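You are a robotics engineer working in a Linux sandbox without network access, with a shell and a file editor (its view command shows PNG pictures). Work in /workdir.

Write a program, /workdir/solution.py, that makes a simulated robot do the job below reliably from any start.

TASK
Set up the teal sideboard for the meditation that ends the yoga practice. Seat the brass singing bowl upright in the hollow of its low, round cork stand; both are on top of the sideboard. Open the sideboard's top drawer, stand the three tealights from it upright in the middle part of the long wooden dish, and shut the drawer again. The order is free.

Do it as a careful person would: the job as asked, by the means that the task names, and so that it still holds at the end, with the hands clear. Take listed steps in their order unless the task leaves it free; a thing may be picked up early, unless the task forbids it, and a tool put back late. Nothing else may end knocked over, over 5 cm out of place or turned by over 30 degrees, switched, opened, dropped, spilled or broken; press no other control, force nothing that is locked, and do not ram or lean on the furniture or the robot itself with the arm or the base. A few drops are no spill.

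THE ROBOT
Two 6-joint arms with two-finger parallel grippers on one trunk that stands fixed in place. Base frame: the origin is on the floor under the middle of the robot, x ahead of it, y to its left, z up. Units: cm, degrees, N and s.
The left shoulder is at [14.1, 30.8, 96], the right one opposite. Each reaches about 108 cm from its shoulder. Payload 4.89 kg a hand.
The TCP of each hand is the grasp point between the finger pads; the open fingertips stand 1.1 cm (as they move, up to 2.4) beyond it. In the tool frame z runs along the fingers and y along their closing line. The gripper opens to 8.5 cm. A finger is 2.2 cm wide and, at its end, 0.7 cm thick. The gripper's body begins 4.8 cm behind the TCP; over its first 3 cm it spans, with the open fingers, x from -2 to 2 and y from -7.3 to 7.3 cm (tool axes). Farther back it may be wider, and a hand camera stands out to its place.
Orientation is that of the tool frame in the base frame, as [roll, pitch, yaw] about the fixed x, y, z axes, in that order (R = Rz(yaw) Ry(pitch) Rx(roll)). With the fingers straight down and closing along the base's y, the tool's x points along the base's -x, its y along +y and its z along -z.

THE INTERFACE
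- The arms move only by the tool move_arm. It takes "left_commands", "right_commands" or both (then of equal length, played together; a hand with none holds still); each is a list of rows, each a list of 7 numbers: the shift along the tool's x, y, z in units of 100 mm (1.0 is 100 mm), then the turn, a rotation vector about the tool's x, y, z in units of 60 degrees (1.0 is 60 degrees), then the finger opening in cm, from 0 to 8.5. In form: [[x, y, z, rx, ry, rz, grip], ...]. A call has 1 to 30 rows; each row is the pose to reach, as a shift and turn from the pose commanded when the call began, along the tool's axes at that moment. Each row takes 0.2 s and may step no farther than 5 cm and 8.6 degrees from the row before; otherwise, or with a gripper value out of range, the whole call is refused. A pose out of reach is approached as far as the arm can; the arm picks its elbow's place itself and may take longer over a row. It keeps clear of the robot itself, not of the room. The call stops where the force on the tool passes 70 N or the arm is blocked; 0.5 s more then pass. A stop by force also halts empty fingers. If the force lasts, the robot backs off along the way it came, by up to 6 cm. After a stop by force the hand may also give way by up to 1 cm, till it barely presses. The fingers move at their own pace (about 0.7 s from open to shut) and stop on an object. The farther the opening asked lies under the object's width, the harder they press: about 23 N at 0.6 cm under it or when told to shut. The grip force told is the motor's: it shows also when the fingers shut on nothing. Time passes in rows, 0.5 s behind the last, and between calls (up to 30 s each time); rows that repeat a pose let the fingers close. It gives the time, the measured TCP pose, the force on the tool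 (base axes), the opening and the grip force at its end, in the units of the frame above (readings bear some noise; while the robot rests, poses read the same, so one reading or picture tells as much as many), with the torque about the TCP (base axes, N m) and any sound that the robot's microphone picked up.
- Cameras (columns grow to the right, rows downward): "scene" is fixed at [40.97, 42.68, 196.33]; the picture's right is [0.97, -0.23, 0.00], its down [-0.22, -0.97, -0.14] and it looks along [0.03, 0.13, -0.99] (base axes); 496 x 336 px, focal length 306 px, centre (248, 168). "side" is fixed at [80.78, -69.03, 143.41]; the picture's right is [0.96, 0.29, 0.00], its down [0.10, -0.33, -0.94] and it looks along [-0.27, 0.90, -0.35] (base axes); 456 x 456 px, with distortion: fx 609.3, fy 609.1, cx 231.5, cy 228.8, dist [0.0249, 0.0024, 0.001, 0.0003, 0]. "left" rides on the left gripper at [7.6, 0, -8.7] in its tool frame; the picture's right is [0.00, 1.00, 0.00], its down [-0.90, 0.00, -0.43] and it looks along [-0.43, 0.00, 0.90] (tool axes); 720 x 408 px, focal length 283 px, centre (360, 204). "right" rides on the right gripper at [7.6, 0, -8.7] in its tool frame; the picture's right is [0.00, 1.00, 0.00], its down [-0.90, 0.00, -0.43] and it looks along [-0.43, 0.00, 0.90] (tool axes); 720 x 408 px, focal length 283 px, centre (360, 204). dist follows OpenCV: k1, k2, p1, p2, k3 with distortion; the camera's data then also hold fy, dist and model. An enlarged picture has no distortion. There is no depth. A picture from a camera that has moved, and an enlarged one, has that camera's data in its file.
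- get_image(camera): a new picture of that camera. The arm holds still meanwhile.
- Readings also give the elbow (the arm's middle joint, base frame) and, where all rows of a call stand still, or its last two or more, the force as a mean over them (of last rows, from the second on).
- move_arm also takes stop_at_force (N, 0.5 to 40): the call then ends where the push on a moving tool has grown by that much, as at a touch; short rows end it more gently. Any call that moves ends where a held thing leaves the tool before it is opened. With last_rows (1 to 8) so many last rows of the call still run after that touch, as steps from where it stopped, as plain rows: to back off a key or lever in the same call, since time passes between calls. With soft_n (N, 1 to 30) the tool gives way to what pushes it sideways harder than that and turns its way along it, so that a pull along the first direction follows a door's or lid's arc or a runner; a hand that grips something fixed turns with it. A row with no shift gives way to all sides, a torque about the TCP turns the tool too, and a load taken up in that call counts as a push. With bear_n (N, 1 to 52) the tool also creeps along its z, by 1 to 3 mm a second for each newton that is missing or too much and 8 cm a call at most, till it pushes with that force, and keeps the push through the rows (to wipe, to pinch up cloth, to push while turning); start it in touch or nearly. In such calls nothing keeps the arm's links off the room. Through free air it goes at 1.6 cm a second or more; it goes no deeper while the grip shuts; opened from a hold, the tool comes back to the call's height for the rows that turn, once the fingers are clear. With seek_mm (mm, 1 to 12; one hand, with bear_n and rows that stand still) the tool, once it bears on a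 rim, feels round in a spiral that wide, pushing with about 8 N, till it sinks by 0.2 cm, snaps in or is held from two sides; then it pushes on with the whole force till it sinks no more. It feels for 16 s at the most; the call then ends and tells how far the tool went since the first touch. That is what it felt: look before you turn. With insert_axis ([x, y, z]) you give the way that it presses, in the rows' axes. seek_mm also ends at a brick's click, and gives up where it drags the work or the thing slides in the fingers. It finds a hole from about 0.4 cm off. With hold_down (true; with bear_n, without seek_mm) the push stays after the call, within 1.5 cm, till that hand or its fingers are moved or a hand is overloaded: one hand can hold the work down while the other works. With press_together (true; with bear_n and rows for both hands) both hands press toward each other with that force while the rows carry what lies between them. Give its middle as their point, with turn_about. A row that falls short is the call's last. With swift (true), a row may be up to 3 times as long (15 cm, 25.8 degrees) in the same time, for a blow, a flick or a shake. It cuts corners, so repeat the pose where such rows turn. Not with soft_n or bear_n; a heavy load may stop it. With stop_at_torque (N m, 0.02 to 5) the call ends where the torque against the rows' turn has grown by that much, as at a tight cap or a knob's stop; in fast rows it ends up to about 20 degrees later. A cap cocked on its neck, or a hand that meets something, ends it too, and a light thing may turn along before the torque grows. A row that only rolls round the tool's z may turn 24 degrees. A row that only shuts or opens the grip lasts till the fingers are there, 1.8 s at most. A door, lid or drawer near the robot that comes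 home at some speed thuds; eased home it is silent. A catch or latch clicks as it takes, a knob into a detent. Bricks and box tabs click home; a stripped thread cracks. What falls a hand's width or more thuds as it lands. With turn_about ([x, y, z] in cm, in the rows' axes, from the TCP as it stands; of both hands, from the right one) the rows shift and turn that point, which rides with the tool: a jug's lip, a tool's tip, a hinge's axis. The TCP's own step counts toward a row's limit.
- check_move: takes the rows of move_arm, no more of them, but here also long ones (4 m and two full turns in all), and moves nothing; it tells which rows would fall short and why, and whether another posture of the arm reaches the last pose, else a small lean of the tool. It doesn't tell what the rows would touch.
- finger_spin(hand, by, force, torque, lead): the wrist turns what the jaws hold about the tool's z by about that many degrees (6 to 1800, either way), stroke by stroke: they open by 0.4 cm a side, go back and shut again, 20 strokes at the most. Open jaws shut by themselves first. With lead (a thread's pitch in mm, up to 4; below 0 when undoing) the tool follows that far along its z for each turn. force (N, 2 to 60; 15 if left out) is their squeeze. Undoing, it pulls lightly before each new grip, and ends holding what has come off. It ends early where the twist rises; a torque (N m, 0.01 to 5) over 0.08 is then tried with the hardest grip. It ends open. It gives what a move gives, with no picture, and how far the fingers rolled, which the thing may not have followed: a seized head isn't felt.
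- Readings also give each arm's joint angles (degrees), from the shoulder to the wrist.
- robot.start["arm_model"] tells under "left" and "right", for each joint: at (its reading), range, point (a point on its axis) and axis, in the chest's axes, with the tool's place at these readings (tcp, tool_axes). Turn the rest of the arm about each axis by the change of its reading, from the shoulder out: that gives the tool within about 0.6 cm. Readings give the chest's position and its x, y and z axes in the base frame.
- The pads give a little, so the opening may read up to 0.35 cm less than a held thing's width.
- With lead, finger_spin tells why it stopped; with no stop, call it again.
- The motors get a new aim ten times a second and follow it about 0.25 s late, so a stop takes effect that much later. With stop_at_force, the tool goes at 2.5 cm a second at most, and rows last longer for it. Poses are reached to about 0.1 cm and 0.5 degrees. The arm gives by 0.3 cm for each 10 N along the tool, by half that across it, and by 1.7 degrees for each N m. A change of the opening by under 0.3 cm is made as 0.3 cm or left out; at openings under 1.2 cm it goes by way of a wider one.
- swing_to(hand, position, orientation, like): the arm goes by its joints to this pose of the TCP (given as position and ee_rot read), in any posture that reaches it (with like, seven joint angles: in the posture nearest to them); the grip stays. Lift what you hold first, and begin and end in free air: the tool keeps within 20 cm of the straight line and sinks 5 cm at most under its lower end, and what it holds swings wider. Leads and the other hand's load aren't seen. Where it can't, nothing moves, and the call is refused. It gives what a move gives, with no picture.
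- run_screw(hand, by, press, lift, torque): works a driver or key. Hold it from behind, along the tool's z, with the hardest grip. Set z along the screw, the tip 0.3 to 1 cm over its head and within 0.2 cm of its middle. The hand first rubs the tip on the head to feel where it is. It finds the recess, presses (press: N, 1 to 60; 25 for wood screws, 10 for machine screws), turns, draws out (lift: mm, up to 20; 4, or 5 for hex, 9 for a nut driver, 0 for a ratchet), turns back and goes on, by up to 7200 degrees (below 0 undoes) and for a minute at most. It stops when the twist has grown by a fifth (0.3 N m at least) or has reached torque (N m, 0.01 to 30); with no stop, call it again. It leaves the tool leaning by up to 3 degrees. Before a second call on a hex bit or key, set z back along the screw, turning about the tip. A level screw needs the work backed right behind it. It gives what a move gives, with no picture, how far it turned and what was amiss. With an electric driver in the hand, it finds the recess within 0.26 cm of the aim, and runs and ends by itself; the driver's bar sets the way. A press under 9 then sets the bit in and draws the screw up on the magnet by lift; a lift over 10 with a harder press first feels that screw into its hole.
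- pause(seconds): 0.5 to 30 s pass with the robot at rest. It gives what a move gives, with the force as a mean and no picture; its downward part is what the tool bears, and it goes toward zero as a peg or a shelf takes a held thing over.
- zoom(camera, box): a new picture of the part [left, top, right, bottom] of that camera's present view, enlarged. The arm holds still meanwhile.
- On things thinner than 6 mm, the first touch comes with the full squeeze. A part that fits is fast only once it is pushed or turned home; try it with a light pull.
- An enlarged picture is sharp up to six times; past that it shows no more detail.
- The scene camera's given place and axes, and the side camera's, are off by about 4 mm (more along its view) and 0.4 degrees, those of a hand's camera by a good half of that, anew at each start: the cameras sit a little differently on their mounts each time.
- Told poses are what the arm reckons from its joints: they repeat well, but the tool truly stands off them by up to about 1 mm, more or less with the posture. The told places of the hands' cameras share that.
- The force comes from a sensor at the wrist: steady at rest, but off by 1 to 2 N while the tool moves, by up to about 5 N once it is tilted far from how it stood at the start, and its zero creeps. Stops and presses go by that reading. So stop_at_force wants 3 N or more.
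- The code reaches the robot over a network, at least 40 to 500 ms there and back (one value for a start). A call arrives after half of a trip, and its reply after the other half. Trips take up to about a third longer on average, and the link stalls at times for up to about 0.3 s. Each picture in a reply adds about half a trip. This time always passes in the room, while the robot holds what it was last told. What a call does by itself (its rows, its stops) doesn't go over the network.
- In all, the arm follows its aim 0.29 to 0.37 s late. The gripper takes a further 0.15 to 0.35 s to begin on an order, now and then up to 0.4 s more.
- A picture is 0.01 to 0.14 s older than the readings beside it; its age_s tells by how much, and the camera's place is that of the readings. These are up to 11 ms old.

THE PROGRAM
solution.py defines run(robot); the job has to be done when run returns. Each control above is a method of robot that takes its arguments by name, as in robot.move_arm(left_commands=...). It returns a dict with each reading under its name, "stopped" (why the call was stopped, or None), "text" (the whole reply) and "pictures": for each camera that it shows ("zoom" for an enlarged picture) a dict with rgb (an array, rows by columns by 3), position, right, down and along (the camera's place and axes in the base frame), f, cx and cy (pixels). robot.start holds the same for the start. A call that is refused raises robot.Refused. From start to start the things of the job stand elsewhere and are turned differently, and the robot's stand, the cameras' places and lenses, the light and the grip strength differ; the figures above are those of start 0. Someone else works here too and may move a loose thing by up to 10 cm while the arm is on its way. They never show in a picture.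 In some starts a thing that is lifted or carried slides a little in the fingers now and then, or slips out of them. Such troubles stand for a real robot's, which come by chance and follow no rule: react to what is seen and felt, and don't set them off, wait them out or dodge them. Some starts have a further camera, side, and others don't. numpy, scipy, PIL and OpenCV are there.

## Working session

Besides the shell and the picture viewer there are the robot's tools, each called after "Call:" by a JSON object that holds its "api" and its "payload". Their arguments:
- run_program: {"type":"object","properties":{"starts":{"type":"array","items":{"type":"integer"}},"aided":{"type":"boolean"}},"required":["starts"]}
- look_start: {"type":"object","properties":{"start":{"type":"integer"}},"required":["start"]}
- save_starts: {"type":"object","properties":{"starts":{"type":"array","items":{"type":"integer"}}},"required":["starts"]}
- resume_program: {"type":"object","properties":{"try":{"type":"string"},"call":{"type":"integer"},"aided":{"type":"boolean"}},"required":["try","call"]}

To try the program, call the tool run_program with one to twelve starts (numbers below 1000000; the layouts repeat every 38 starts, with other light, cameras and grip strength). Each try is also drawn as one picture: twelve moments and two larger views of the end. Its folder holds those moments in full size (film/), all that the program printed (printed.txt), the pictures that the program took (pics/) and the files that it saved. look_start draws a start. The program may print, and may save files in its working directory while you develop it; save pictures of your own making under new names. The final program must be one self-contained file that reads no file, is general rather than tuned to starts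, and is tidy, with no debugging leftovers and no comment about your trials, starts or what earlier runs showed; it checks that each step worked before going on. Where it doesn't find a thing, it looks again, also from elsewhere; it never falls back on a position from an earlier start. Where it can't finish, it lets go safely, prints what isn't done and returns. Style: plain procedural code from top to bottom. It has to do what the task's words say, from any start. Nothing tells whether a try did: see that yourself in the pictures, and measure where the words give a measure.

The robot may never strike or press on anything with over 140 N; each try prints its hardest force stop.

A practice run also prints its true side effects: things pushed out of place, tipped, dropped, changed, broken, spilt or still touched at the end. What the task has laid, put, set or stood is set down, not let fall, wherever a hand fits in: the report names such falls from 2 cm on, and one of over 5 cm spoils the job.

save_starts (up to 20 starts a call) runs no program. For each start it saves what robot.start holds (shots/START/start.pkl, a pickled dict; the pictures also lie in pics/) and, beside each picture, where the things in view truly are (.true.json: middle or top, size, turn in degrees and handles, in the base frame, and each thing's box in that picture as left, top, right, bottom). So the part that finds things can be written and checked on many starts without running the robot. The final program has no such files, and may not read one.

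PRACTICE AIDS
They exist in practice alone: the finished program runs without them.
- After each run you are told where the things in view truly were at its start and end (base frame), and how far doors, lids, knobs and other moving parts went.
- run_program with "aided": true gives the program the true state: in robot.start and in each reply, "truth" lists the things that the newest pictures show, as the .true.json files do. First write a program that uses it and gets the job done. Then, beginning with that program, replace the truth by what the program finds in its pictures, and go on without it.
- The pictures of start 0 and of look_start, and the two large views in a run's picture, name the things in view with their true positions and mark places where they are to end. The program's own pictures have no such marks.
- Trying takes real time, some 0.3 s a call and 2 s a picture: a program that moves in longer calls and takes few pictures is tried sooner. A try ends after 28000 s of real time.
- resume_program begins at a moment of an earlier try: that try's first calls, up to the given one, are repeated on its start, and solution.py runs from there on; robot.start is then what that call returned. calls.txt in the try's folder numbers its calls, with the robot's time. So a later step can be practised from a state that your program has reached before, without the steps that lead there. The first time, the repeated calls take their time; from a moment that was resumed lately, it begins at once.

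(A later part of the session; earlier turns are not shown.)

```bash
cd /workdir; grep -n "F \(knob\|front\|bowl\|stand\|dish\)" runs/021_start7/trace.txt | cut -c1-150; tail -32 runs/021_start7/trace.txt | cut -c1-210; grep "F lights" runs/021_start0/trace.txt | cut -c1-170 | head -14
```

```text
1:   F front 0.121 [58.9, -15.5, 80.0] 0.0
5:   F front 0.147 [59.7, -15.5, 80.0] 0.0
6:   F dish [73.18, -4.32, 95.55, -90.1, 0.0, 0.0] ERR [-0.18, -0.02, -0.1]
7:   F bowl [78.87, 25.95, 99.34, 0.0, -0.82, -2.49] ERR ([-0.13, -0.05], 94.7, 0)
8:   F stand [88.14, 8.11, 92.5, 0.0, 0.0, 0.0] ERR [0.64, 0.21]
11:   F knob [59.23, -14.95, 80.0] ERR [0.03, 0.05, 0.0]
15:   F knob [59.11, -14.98, 80.0] ERR [-0.09, 0.02, 0.0]
24:   F knob [35.09, -14.98, 80.0] ERR [-0.11, 0.02, 0.0]
44:   F dish [73.11, -4.48, 95.55, -89.94, 0.0, 0.0] ERR [-0.02, -0.09, 0.06]
49:   F dish [73.0, -4.63, 95.55, -90.03, 0.0, 0.0] ERR [0.13, -0.2, -0.03]
55:   F dish [73.12, -4.49, 95.55, -89.96, 0.0, 0.0] ERR [-0.01, -0.08, 0.04]
74:   F dish [73.11, -4.49, 95.55, -89.95, 0.0, 0.0] ERR [-0.01, -0.09, 0.05]
79:   F dish [72.99, -4.37, 95.55, -89.86, 0.0, 0.0] ERR [-0.13, -0.21, 0.14]
85:   F dish [73.11, -4.5, 95.55, -90.01, 0.0, 0.0] ERR [0.0, -0.09, -0.01]
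106:   F dish [73.08, -4.51, 95.55, -89.97, 0.0, 0.0] ERR [0.01, -0.12, 0.03]
110:   F dish [73.01, -4.58, 95.55, -89.92, 0.0, 0.0] ERR [0.08, -0.19, 0.08]
116:   F dish [73.08, -4.49, 95.55, -89.99, 0.0, 0.0] ERR [-0.01, -0.12, 0.01]
130:   F knob [59.1, -15.0, 80.0] ERR [-0.1, -0.0, 0.0]
136:   F stand [87.47, 7.96, 92.5, 0.0, 0.0, 0.0] ERR [-0.03, 0.06]
146:   F stand [86.88, 7.91, 92.5, 0.0, 0.0, 0.0] ERR [-0.02, 0.01]
149:   F bowl [79.0, 25.99, 98.67, 0.0, -0.06, -0.71] ERR ([-0.0, -0.01], 94.7, 0)
153:   F bowl [79.07, 26.01, 98.5, 0.0, 1.38, -1.09] ERR ([0.07, 0.01], 94.7, 0)
157:   F bowl [79.06, 26.04, 98.2, 0.0, 0.32, -3.98] ERR ([0.06, 0.04], 94.7, 0)
162:   F stand [86.98, 7.63, 92.5, 0.0, 0.0, 0.0] ERR [0.08, -0.27]
172:   F bowl [86.56, 8.11, 99.67, 0.0, -2.93, 1.5] ERR ([0.16, 0.21], 95.7, 3)
115 t 288.5 l 6 [74.46, 20.13, 107.17, 145.3, -30.0, 0.3] uv (15.35, 35.11) F [-0.2, 2.0, 0.0] w 3.53 {} 
116 look confirm/take_bowl
   F bowl [79.0, 25.99, 98.67, 0.0, -0.06, -0.71] ERR ([-0.0, -0.01], 94.7, 0)
117 t 290.4 l 4 [74.65, 20.24, 107.16, 144.5, -30.1, -0.2] uv (15.54, 35.22) F [-0.8, 2.5, -0.1] w 3.53 {} 
118 t 294.3 l 15 [74.57, 20.16, 101.93, 145.0, -30.0, -0.2] uv (15.46, 35.14) F [-0.5, 2.5, -0.5] w 3.53 {'stop_at_force': 4} 
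119 look confirm/take_bowl
   F bowl [79.07, 26.01, 98.5, 0.0, 1.38, -1.09] ERR ([0.07, 0.01], 94.7, 0)
120 t 296.2 l 4 [74.62, 20.08, 101.95, 145.3, -29.8, 0.3] uv (15.51, 35.06) F [-0.7, 1.6, -0.2] w 3.53 {} 
121 t 299.7 l 13 [74.65, 20.19, 97.22, 145.0, -30.0, -0.2] uv (15.54, 35.17) F [-0.7, 2.3, -0.2] w 3.53 {'stop_at_force': 4} 
122 look take_bowl/seat_bowl
   F bowl [79.06, 26.04, 98.2, 0.0, 0.32, -3.98] ERR ([0.06, 0.04], 94.7, 0)
123 t 301.9 l 2 [74.66, 20.17, 97.27, 144.5, -30.0, -0.8] uv (15.55, 35.15) F [0.9, 1.0, 1.5] w 0.8 {} 
124 t 304.3 l 8 [74.71, 20.3, 100.69, 145.1, -29.9, 0.0] uv (15.6, 35.28) F [-0.6, 2.2, -6.7] w 0.76 {'stop_at_force': 12} 
125 t 306.8 l 8 [79.7, 17.79, 100.75, 144.6, -30.2, -0.1] uv (20.59, 32.77) F [-0.9, 2.5, -6.9] w 0.76 {} 
126 look seat_bowl/attempt
   F stand [86.98, 7.63, 92.5, 0.0, 0.0, 0.0] ERR [0.08, -0.27]
127 t 311.4 l 17 [81.09, 1.75, 100.75, 145.2, -29.9, 0.0] uv (21.98, 16.73) F [0.2, 2.0, -7.2] w 0.76 {} 
128 t 313.5 l 6 [82.6, 1.87, 100.49, 145.2, -29.9, 0.0] uv (23.49, 16.85) F [-1.0, 2.6, -7.0] w 0.76 {'stop_at_force': 5} 
129 t 316.5 l 24 [82.67, 1.85, 99.24, 145.2, -29.9, 0.1] uv (23.56, 16.83) F [-0.7, 2.0, -6.4] w 0.76 {'stop_at_force': 3.5} stopped in row 12 (left hand): the force on the tool changed by as much as was asked;
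## bowl touch [0.1  0.05 0.98 0.2  0.1  0.1 ]
130 t 318.4 l 2 [82.6, 1.88, 99.36, 145.2, -29.9, 0.1] uv (23.49, 16.86) F [-0.6, 2.5, -0.9] w 3.53 {} 
131 t 320.3 l 5 [82.61, 1.91, 101.35, 145.2, -29.9, 0.1] uv (23.5, 16.89) F [-0.9, 2.4, -0.7] w 3.53 {} 
132 t 322.2 l 5 [82.6, 1.9, 103.98, 145.2, -29.9, 0.1] uv (23.49, 16.88) F [-1.0, 2.7, -0.8] w 3.53 {} 
133 t 324.0 l 5 [82.59, 1.9, 107.31, 145.2, -29.9, 0.1] uv (23.48, 16.88) F [-1.0, 3.0, -0.7] w 3.53 {} 
134 look seat_bowl/attempt
   F bowl [86.56, 8.11, 99.67, 0.0, -2.93, 1.5] ERR ([0.16, 0.21], 95.7, 3)
135 t 327.3 l 10 [55.16, 2.04, 107.2, 145.2, -30.0, 0.0] uv (-3.95, 17.02) F [-0.8, 2.3, -0.4] w 3.53 {} 
136 t 331.3 l 16 [55.1, 3.5, 118.64, 72.3, -6.1, -0.1] uv (-4.01, 18.48) F [-0.2, 0.4, 0.3] w 8.53 {} 
137 t 335.4 l 16 [55.13, 4.92, 129.99, 0.1, 17.9, 0.2] uv (-3.98, 19.9) F [-0.7, 0.7, 0.0] w 8.53 {} 
138 t 337.0 l 4 [59.11, 5.04, 130.0, -0.2, 18.0, -0.2] uv (-0.0, 20.02) F [-1.3, 0.7, -0.2] w 8.53 {} 
139 look overview/run
140 t 342.0 l 19 [48.78, 67.03, 125.11, 0.0, 0.2, 0.0] uv (-10.33, 82.01) F [-1.1, 0.3, 0.2] w 8.53 {} 
   F lights [[43.96, 36.09, 76.05], [48.47, 26.09, 76.05], [54.59, 19.1, 76.05]] ERR [[0.16, -0.01], [-0.13, 0.09], [0.09, -0.1]] true [([43.8, 36.1, 75.3], 0), ([48.6, 2
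   F lights [[48.49, 26.05, 76.05]] ERR [[-0.11, 0.05]] true [([43.8, 36.1, 75.3], 0), ([48.6, 26.0, 75.3], 0), ([54.5, 19.2, 75.3], 0)]
   F lights [[48.59, 26.0, 76.05]] ERR [[-0.01, 0.0]] true [([43.8, 36.1, 75.3], 0), ([48.6, 26.0, 75.3], 0), ([54.5, 19.2, 75.3], 0)]
   F lights [[57.55, 59.93, 92.95]] ERR [[-0.05, 0.03]] true [([57.6, 59.9, 92.1], 0)]
   F lights [[43.73, 36.17, 76.05], [54.36, 19.37, 76.05]] ERR [[-0.07, 0.07], [-0.14, 0.17]] true [([43.8, 36.1, 75.3], 0), ([54.5, 19.2, 75.3], 0)]
   F lights [[44.41, 35.63, 76.05], [54.36, 19.38, 76.05]] ERR [[-0.09, 0.13], [-0.14, 0.18]] true [([44.5, 35.5, 75.3], 0), ([54.5, 19.2, 75.3], 0)]
   F lights [[44.5, 35.51, 76.05]] ERR [[0.0, 0.01]] true [([44.5, 35.5, 75.3], 0)]
   F lights [[44.48, 35.53, 76.05]] ERR [[-0.02, 0.03]] true [([44.5, 35.5, 75.3], 0)]
   F lights [[66.1, 51.49, 92.95], [57.62, 59.98, 92.95]] ERR [[0.0, -0.01], [0.02, 0.08]] true [([66.1, 51.5, 92.1], 0), ([57.6, 59.9, 92.1], 0)]
   F lights [[54.38, 19.3, 76.05]] ERR [[-0.12, 0.1]] true [([54.5, 19.2, 75.3], 0)]
   F lights [[54.35, 19.37, 76.05]] ERR [[-0.15, 0.17]] true [([54.5, 19.2, 75.3], 0)]
   F lights [[54.55, 19.13, 76.05]] ERR [[0.05, -0.07]] true [([54.5, 19.2, 75.3], 0)]
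   F lights [[54.32, 19.39, 76.05]] ERR [[-0.18, 0.19]] true [([54.5, 19.2, 75.3], 0)]
   F lights [[54.37, 19.36, 76.05]] ERR [[-0.13, 0.16]] true [([54.5, 19.2, 75.3], 0)]
```

```bash
cd /workdir; cat tools/build.sh; wc -l src/*; cat src/a_head.py src/b_geom.py
```

```text
#!/bin/sh
# build.sh [extra files]: concatenates the sources
cd /workdir/src; cat a_head.py b_geom.py c1_see.py c2_find.py d_motion.py d2_look.py e_task.py "$@" > ../solution.py
   48 src/a_head.py
  206 src/b_geom.py
  120 src/c1_see.py
  146 src/c2_find.py
   54 src/d2_look.py
  131 src/d_motion.py
  408 src/e_task.py
   57 src/x_log.py
    7 src/x_only_bowl.py
   14 src/x_probe.py
   36 src/x_truth.py
 1227 total
"""Sets up the teal sideboard for meditation.

The top drawer is opened, its three tealights are stood in the wooden dish, the drawer is shut, and
the singing bowl is seated in its cork stand.

Lengths are in cm and angles in degrees. A pose is [x, y, z, heading, tilt, roll]: the heading runs
from the hand's camera to its fingers, and a tilt above zero points the fingers toward the heading.
"""
from itertools import product

import cv2
import numpy as np
from scipy.optimize import least_squares
from scipy.spatial.transform import Rotation

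HANDS = ("left", "right")
UP = np.array([0.0, 0.0, 1.0])

# The furniture. Depths count from the shut drawer's knob into the sideboard.
TOP_Z = 90.5
FRAME_DEPTH = 36.3
KNOB_Z, KNOB_RADIUS, KNOB_SPACING = 80.0, 1.85, 13.7
DRAWER_TRAVEL, DRAWER_FLOOR_Z, DRAWER_HALF_WIDTH = 24.0, 74.4, 13.0

# The things of the job.
LIGHT_RADIUS, LIGHT_HEIGHT = 1.9, 1.65
DISH_FLOOR_Z, DISH_RIM_Z = 91.3, 95.55
SLOTS = (-6.0, 0.0, 6.0)
STAND_RADIUS, STAND_FLOOR_Z, STAND_RIM_Z = 6.0, 91.3, 92.5
BOWL_RADIUS, BOWL_WALL_RADIUS, BOWL_HEIGHT = 7.75, 7.3, 8.2

# The hand's camera and the pale strip on the side of a wide open finger, in the tool frame.
CAMERA = np.array([7.6, 0.0, -8.7])
STRIP_Y, STRIP_Z = (4.38, 4.95), (-2.6, 0.92)

# The way of working.
KNOB_OPENING = 6.0
LIGHT_OPENING, LIGHT_SQUEEZE, LIGHT_HELD = 5.0, 2.9, 3.3
BOWL_OPENING, BOWL_HELD = 3.5, 0.12
CARRY_Z, CROSSING_Z, OVERVIEW_Z = 100.0, 104.0, 130.0
OVERVIEW_SIDES = (20, 35, 5)
FREE_DEPTH = FRAME_DEPTH - BOWL_RADIUS - 0.6


class Setback(Exception):
    """A step did not work."""


# ---------------------------------------------------------------- geometry

def toward(angle):
    return np.array([np.cos(np.radians(angle)), np.sin(np.radians(angle)), 0.0])


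def bearing(vector):
    return np.degrees(np.arctan2(vector[1], vector[0]))


def wrapped(angle):
    return (angle + 180.0) % 360.0 - 180.0


def gap(a, b):
    """The level distance between two points."""
    return float(np.hypot(a[0] - b[0], a[1] - b[1]))


def at_height(point, z):
    return np.array([point[0], point[1], z, *point[3:]])


def pose_at(position, heading, tilt=0.0):
    return np.array([*position, heading, tilt, 0.0])


def shifted(pose, shift):
    return np.concatenate([pose[:3] + shift, pose[3:]])


def tool_axes(pose):
    return Rotation.from_euler("ZYX", [pose[3], -pose[4], pose[5]], degrees=True).as_matrix() * [-1, 1, -1]


def backed(pose, way):
    return shifted(pose, -way * tool_axes(pose)[:, 2])


def pose_from(position, axes):
    heading, pitch, roll = Rotation.from_matrix(axes * [-1, 1, -1]).as_euler("ZYX", degrees=True)
    return np.array([*position, heading, -pitch, roll])


def turned(pose, turn, pivot):
    """The pose after a turn (a rotation vector) about a pivot."""
    matrix = Rotation.from_rotvec(turn, degrees=True).as_matrix()
    return pose_from(pivot + matrix @ (pose[:3] - pivot), matrix @ tool_axes(pose))


def spot(job, depth, side, z):
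    """A point given by its depth behind the shut drawer's knob and its way to the left of it."""
    return at_height(job["knob"] + depth * toward(job["yaw"]) + side * toward(job["yaw"] + 90), z)


def depth_of(job, point):
    return (np.asarray(point)[..., :3] - job["knob"]) @ toward(job["yaw"])


def side_of(job, point):
    return (np.asarray(point)[..., :3] - job["knob"]) @ toward(job["yaw"] + 90)


# ---------------------------------------------------------------- reach and clearance

def arm_measures(start, hand):
    """The lengths that decide what an arm reaches, from the robot's own model."""
    model = start["arm_model"][hand]
    base, shoulder, _, elbow, inner, middle, outer = np.array(model["point"])
    across = np.array(model["axis"][1])
    roll_axis = np.array(model["axis"][6])
    wrist = outer + ((middle - outer) @ roll_axis) * roll_axis
    links = [np.linalg.norm(np.cross(b - a, across)) for a, b in ((shoulder, elbow), (elbow, inner), (inner, wrist))]
    return {"base": base + start["chest position"], "offset": (wrist - base) @ across, "span": links[0] + links[1],
            "wrist": links[2], "tool": np.linalg.norm(np.array(model["tcp"]) - wrist)}


def posture(job, hand, pose):
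    """How much reach the arm has to spare at a pose, the bearing of the arm and the roll of its wrist."""
    arm, axes = job["arms"][hand], tool_axes(pose)
    wrist = pose[:3] - arm["tool"] * axes[:, 2] - arm["base"]
    plane = bearing(wrist) - np.degrees(np.arcsin(np.clip(arm["offset"] / np.hypot(*wrist[:2]), -1, 1)))
    across = toward(plane + 90)
    link = np.cross(axes[:, 2], across)
    link /= np.linalg.norm(link)
    spare = arm["span"] - np.linalg.norm(wrist - arm["offset"] * across - arm["wrist"] * link)
    twist = np.degrees(np.arctan2(np.cross(link, axes[:, 0]) @ axes[:, 2], -link @ axes[:, 0]))
    return spare, plane, twist


def reachable(job, hand, pose, margin=0.4):
    spare, _, twist = posture(job, hand, pose)
    return spare >= margin and abs(twist) <= 167


def lean_for(job, hand, pose, spare=0.4):
    """The turn back toward the shoulder (a rotation vector) that brings a pose within reach."""
    axis = toward(bearing(pose[:3] - job["arms"][hand]["base"]) - 90)
    for lean in np.arange(0.0, 30.0, 1.0):
        if posture(job, hand, turned(pose, lean * axis, pose[:3]))[0] >= spare:
            break
    return lean * axis


def leaned(job, hand, pose):
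    return turned(pose, lean_for(job, hand, pose), pose[:3])


def unwound(job, hand, pose):
    """The same pose, with its heading counted the way the wrist turns to it."""
    _, plane, twist = posture(job, hand, pose)
    return pose + [0, 0, 0, 360 * round((plane + twist - pose[3]) / 360), 0, 0]


def passable(job, hand, poses):
    """Whether the arm reaches all of these poses without unwinding its wrist between them."""
    return all(reachable(job, hand, pose, 0.8) for pose in poses) and np.ptp([unwound(job, hand, pose)[3] for pose in poses]) < 90


def fingertip(opening):
    """How far the fingertips stand beyond the TCP; they swing out as they close."""
    return np.sqrt(5.75 ** 2 - (opening / 2 - 0.57) ** 2) - 3.32


def hand_boxes(opening):
    """The gripper as boxes (x from, x to, y from, y to, z from, z to) in the tool frame."""
    half, tip = opening / 2, fingertip(opening)
    finger = [(-1.1, 1.1, half, half + 0.75, tip - 3.8, tip),
              (-1.1, 1.1, half, half + 1.25, tip - 4.2, tip - 0.7),
              (-1.4, 1.4, half, half + 3.2, tip - 5.8, tip - 4.2),
              (-1.9, 1.9, min(half, 0.5), half + 1.4, -8.0, tip - 4.2),
              (-0.8, 0.8, half + 1.8, (half + 10.1) / 2, -5.6, tip - 5.0),
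              (-0.8, 0.8, 3.0, 6.9, -8.6, -5.6)]
    other = [(x0, x1, -y1, -y0, z0, z1) for x0, x1, y0, y1, z0, z1 in finger]
    return finger + other + [(-1.9, 1.9, -4.2, 4.2, -9.5, -4.6)]


def hand_points(opening):
    """Points all over the gripper, its cable box, its camera and the wrist, in the tool frame."""
    boxes = hand_boxes(opening) + [(-5.6, -3.4, -1.7, 1.7, -12.2, -7.8), (6.3, 9.9, -2.3, 2.3, -11.6, -7.8)]
    points = []
    for box in boxes:
        grids = [np.linspace(low, high, 2 + int((high - low) / 1.3)) for low, high in zip(box[::2], box[1::2])]
        points += list(product(*grids))
    points += [(3.9 if z > -19 else 6.0) * toward(a) + z * UP for a in range(0, 360, 30) for z in np.arange(-9.3, -25, -1.7)]
    return np.array(points)


def block(centre, angle, half_length, half_width, radius, top):
    """An upright obstacle whose ground plan is a rectangle grown by a radius."""
    return centre[0], centre[1], angle, half_length, half_width, radius, top


def distances(points, blocks):
    """How far each point is from the nearest block; below zero inside one."""
    nearest = np.full(points.shape[:-1], np.inf)
    for x, y, angle, half_length, half_width, radius, top in blocks:
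        flat = points[..., :2] - (x, y)
        along = np.abs(flat @ toward(angle)[:2]) - half_length
        across = np.abs(flat @ toward(angle + 90)[:2]) - half_width
        aside = np.hypot(np.maximum(along, 0), np.maximum(across, 0)) + np.minimum(np.maximum(along, across), 0) - radius
        above = points[..., 2] - top
        nearest = np.minimum(nearest, np.where((aside > 0) & (above > 0), np.hypot(aside, above), np.maximum(aside, above)))
    return nearest


def clearance(pose, points, blocks):
    return float(distances(pose[:3] + points @ tool_axes(pose).T, blocks).min())


def furniture_blocks(job):
    """The sideboard, the mirror and the drawer. Floors lie 1 cm low, as fingertips work close over them."""
    yaw, front = job["yaw"], -job["opened"]
    blocks = [block(spot(job, 20.2, 0, 0), yaw, 20, 70, 0, TOP_Z - 1),
              block(spot(job, 0.5, 0, 0), yaw, 0.3, 70, 0, TOP_Z),
              block(spot(job, FRAME_DEPTH + 20, 0, 0), yaw, 20, 70, 0, 200),
              block(spot(job, front + 3.0, 0, 0), yaw, 0.8, 14.2, 0, 86.0),
              block(spot(job, front + 4.0, 0, 0), yaw, 0.6, 14.0, 0, 83.9),
              block(spot(job, front + 17, 0, 0), yaw, 13, 14.0, 0, DRAWER_FLOOR_Z - 1)]
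    return blocks + [block(spot(job, front + 17, side * (DRAWER_HALF_WIDTH + 0.5), 0), yaw, 13, 0.5, 0, 83.9) for side in (-1, 1)]


def dish_block(dish):
    return block(dish, dish[3], 13.6, 0, 4.6, DISH_RIM_Z)


def dish_blocks(dish):
    """The dish's long walls, their inner slopes and its two ends."""
    along, across = toward(dish[3]), toward(dish[3] + 90)
    blocks = []
    for side in (-1, 1):
        blocks += [block(dish[:3] + side * 4.0 * across, dish[3], 13, 0, 0.55, DISH_RIM_Z),
                   block(dish[:3] + side * 3.4 * across, dish[3], 13, 0, 0.7, DISH_FLOOR_Z + 0.8),
                   block(dish[:3] + side * 14.6 * along, dish[3], 0, 0, 3.7, DISH_RIM_Z)]
    return blocks


def bowl_blocks(job):
    return [block(job["bowl"], 0, 0, 0, BOWL_RADIUS, job["bowl"][2] + 0.2)]


def room_blocks(job, lights=()):
    """All that the hand has to keep clear of, with the given tealights."""
    blocks = furniture_blocks(job) + dish_blocks(job["dish"]) + bowl_blocks(job)
    blocks += [block(job["stand"], 0, 0, 0, STAND_RADIUS, STAND_RIM_Z - 1)]
    return blocks + [block(light, 0, 0, 0, LIGHT_RADIUS, light[2]) for light in lights]
```

```bash
cd /workdir; cat src/d_motion.py src/d2_look.py
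```

```text
# ---------------------------------------------------------------- moving

def where(job, hand):
    axes = Rotation.from_euler("xyz", job["now"][hand + "_ee_rot"], degrees=True).as_matrix()
    return pose_from(job["now"][hand + "_position"], axes)


def row_to(start, pose, opening):
    axes = tool_axes(start)
    turn = Rotation.from_matrix(axes.T @ tool_axes(pose)).as_rotvec(degrees=True)
    return [float(value) for value in (*(axes.T @ (pose[:3] - start[:3]) / 10), *(turn / 60), opening)]


def send(robot, job, hand, rows, **options):
    """Plays rows on one arm; False where the call was stopped."""
    job["now"] = robot.move_arm(**{hand + "_commands": rows}, **options)
    job["opening"][hand] = rows[-1][6]
    return not job["now"]["stopped"]


def move(robot, job, hand, goal, opening=None, pace=4.0, **options):
    """Goes straight to a pose, easing in and out, at most a pace a row. False where a touch ended it."""
    opening = job["opening"][hand] if opening is None else opening
    start, goal = unwound(job, hand, where(job, hand)), unwound(job, hand, goal)
    way = goal - start
    length = max(np.linalg.norm(way[:3]) / pace, (np.abs(way[3]) + np.abs(way[4:]).sum() / 2) / 7, np.abs(way[4:]).sum() / 7)
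    if length > 23:
        return all(move(robot, job, hand, pose, opening, pace, **options) for pose in (start + way / 2, goal))
    count = int(np.ceil(length)) + (1 if "stop_at_force" in options else 3)
    ramp = 1 if "stop_at_force" in options else 4
    speeds = np.minimum(np.minimum(np.arange(count, 0, -1), np.arange(1, count + 1)), ramp)
    rows = [row_to(start, start + share * way, opening) for share in np.cumsum(speeds) / speeds.sum()]
    if not send(robot, job, hand, rows, **options):
        if "stop_at_force" not in options:
            raise Setback(f"the {hand} arm was stopped: {job['now']['stopped']}")
        return False
    if "soft_n" not in options and np.linalg.norm(where(job, hand)[:3] - goal[:3]) > 1.0:
        raise Setback(f"the {hand} arm does not reach")
    return True


def grip(robot, job, hand, opening):
    """Opens or shuts the fingers and gives the width at which they came to rest."""
    send(robot, job, hand, [[0.0] * 6 + [opening]] * 2)
    return job["now"][hand + "_width"]


def rise(robot, job, hand, height):
    pose = where(job, hand)
    if pose[2] < height - 0.5:
        move(robot, job, hand, leaned(job, hand, at_height(pose, height)), pace=2.5)


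def travel(robot, job, hand, goal, opening=None, height=CROSSING_Z):
    """Rises, crosses and comes down to a pose. Wide turns are made in front of the sideboard."""
    rise(robot, job, hand, height)
    start, over = where(job, hand), leaned(job, hand, at_height(goal, max(goal[2], height)))
    turn = np.abs(unwound(job, hand, over) - unwound(job, hand, start))[3:].max()
    if turn > 40:
        if depth_of(job, start) > 0:
            move(robot, job, hand, shifted(start, -(depth_of(job, start) + 4) * toward(job["yaw"])))
        if depth_of(job, over) > 0:
            move(robot, job, hand, shifted(over, -(depth_of(job, over) + 4) * toward(job["yaw"])), opening)
    move(robot, job, hand, over, opening)
    if goal[2] < height:
        move(robot, job, hand, goal, pace=2.5)


def rest_pose(job, hand):
    """Where an arm waits: high up on its own side, clear of the sideboard and of the other arm."""
    pose = pose_at([49.0, 67.0 if hand == "left" else -67.0, 125.0], 0)
    return shifted(pose, -max(depth_of(job, pose) + 10, 0) * toward(job["yaw"]))


def rest(robot, job, hand):
    pose, goal = where(job, hand), rest_pose(job, hand)
    if np.linalg.norm(pose[:3] - goal[:3]) > 3:
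        rise(robot, job, hand, CROSSING_Z)
        if depth_of(job, pose) > 0:
            move(robot, job, hand, shifted(at_height(where(job, hand), max(pose[2], 112)), -(depth_of(job, pose) + 4) * toward(job["yaw"])))
        move(robot, job, hand, goal)


def work_with(robot, job, hand):
    """Makes room for one hand by sending the other to rest."""
    rest(robot, job, "left" if hand == "right" else "right")
    job["hand"] = hand
    return hand


def nearest_hand(job, *points):
    return min(HANDS, key=lambda hand: sum(gap(job["arms"][hand]["base"], point) for point in points))


def set_down(robot, job, hand, lowest):
    """Lowers what the hand holds until it touches; False where nothing was felt down to a height."""
    return not move(robot, job, hand, at_height(where(job, hand), lowest), pace=0.15, stop_at_force=3.5)


def holding(job, hand):
    return job["held"] is not None and job["now"][hand + "_width"] > (LIGHT_HELD if job["held"] == "light" else BOWL_HELD)


def release(robot, job, hand):
    """Opens the fingers no wider than they must, and takes the hand out from under the top and up."""
    opening = BOWL_OPENING if job["held"] == "bowl" else LIGHT_OPENING - 0.3
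    if job["opening"][hand] < 3:
        grip(robot, job, hand, opening)
    job["held"], pose = None, where(job, hand)
    if pose[2] < TOP_Z and depth_of(job, pose) > -3:
        move(robot, job, hand, shifted(pose, -(depth_of(job, pose) + 4) * toward(job["yaw"])), pace=1.0)
    move(robot, job, hand, shifted(where(job, hand), 2 * UP), pace=1.0)
    rise(robot, job, hand, CROSSING_Z)


def touch_pose(point, heading, tilt):
    """The pose that has the lowest edge of the shut fingertips at a point."""
    axes = tool_axes(pose_at(point, heading, tilt))
    return pose_at(point - axes @ [1.1 * np.sign(tilt), 0, fingertip(0.0)], heading, tilt)


def drag(robot, job, hand, pose, shift):
    """Presses the shut fingertips lightly on a thing and draws it over its ground."""
    move(robot, job, hand, at_height(pose, where(job, hand)[2]), 0.0)
    move(robot, job, hand, shifted(pose, 1.0 * UP), pace=0.5, stop_at_force=4)
    if not set_down(robot, job, hand, pose[2] - 0.6) or where(job, hand)[2] > pose[2] + 0.7:
        raise Setback("the fingertips did not come down on the thing to be drawn")
    move(robot, job, hand, shifted(where(job, hand), -0.2 * UP))
    move(robot, job, hand, shifted(where(job, hand), shift), pace=0.4, stop_at_force=12)
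    move(robot, job, hand, shifted(where(job, hand), 3 * UP), pace=1.0)


# ---------------------------------------------------------------- looking

def look(robot, job, hand):
    """What a hand's camera shows now, with its mount and its colour cast corrected and its own gripper blanked."""
    view, pose, width = view_of(robot.get_image(camera=hand)["pictures"][hand]), where(job, hand), job["now"][hand + "_width"]
    if job["mounts"][hand][2] < 0.7 and width > 8.3:
        job["mounts"][hand] = mount_error(view, pose)
    offset, grey, share = job["mounts"][hand]
    if share > 0.5:
        view["position"] += tool_axes(pose) @ offset
        view["warmth"] -= grey
    return without_gripper(view, pose, width)


def overview(robot, job, hand, side):
    """A look at the sideboard's top from high over its front edge."""
    travel(robot, job, hand, leaned(job, hand, pose_at(spot(job, 0, side, OVERVIEW_Z), job["yaw"], 18)), None if job["held"] else 8.5)
    return look(robot, job, hand)


def locate(robot, job, hand, name, view):
    """Notes where the dish, the stand or the bowl is, by a view or else by overviews. Gives the view that showed it."""
    for side in (None, *OVERVIEW_SIDES):
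        view = view if side is None else overview(robot, job, hand, side)
        state = find_on_top(view, job, name)
        if state is not None:
            job[name] = state
            return view
    raise Setback(f"the {name} is not to be seen")


def confirm(robot, job, hand, name, tolerance):
    """Looks afresh at a thing that the hand is about to work on; it has to be near its known place."""
    known, view = job[name], look(robot, job, hand)
    if locate(robot, job, hand, name, view) is not view or gap(known, job[name]) > tolerance:
        raise Setback(f"the {name} is not where it was")


def survey(robot, job):
    """Finds the sideboard's front and the things on its top."""
    _, job["knob"], job["yaw"] = find_front(view_of(robot.get_image(camera="scene")["pictures"]["scene"]))
    hand = work_with(robot, job, nearest_hand(job, spot(job, 0, 25, 0)))
    for side in (OVERVIEW_SIDES[0], *OVERVIEW_SIDES):
        guess, view = job["knob"], overview(robot, job, hand, side)
        score, knob, yaw = find_front(view)
        if score > 0.02:
            job["knob"], job["yaw"] = knob, yaw
            if gap(guess, knob) < 8:
                for name in ("dish", "bowl", "stand"):
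                    locate(robot, job, hand, name, view)
                return
    raise Setback("the sideboard is not to be seen")
```

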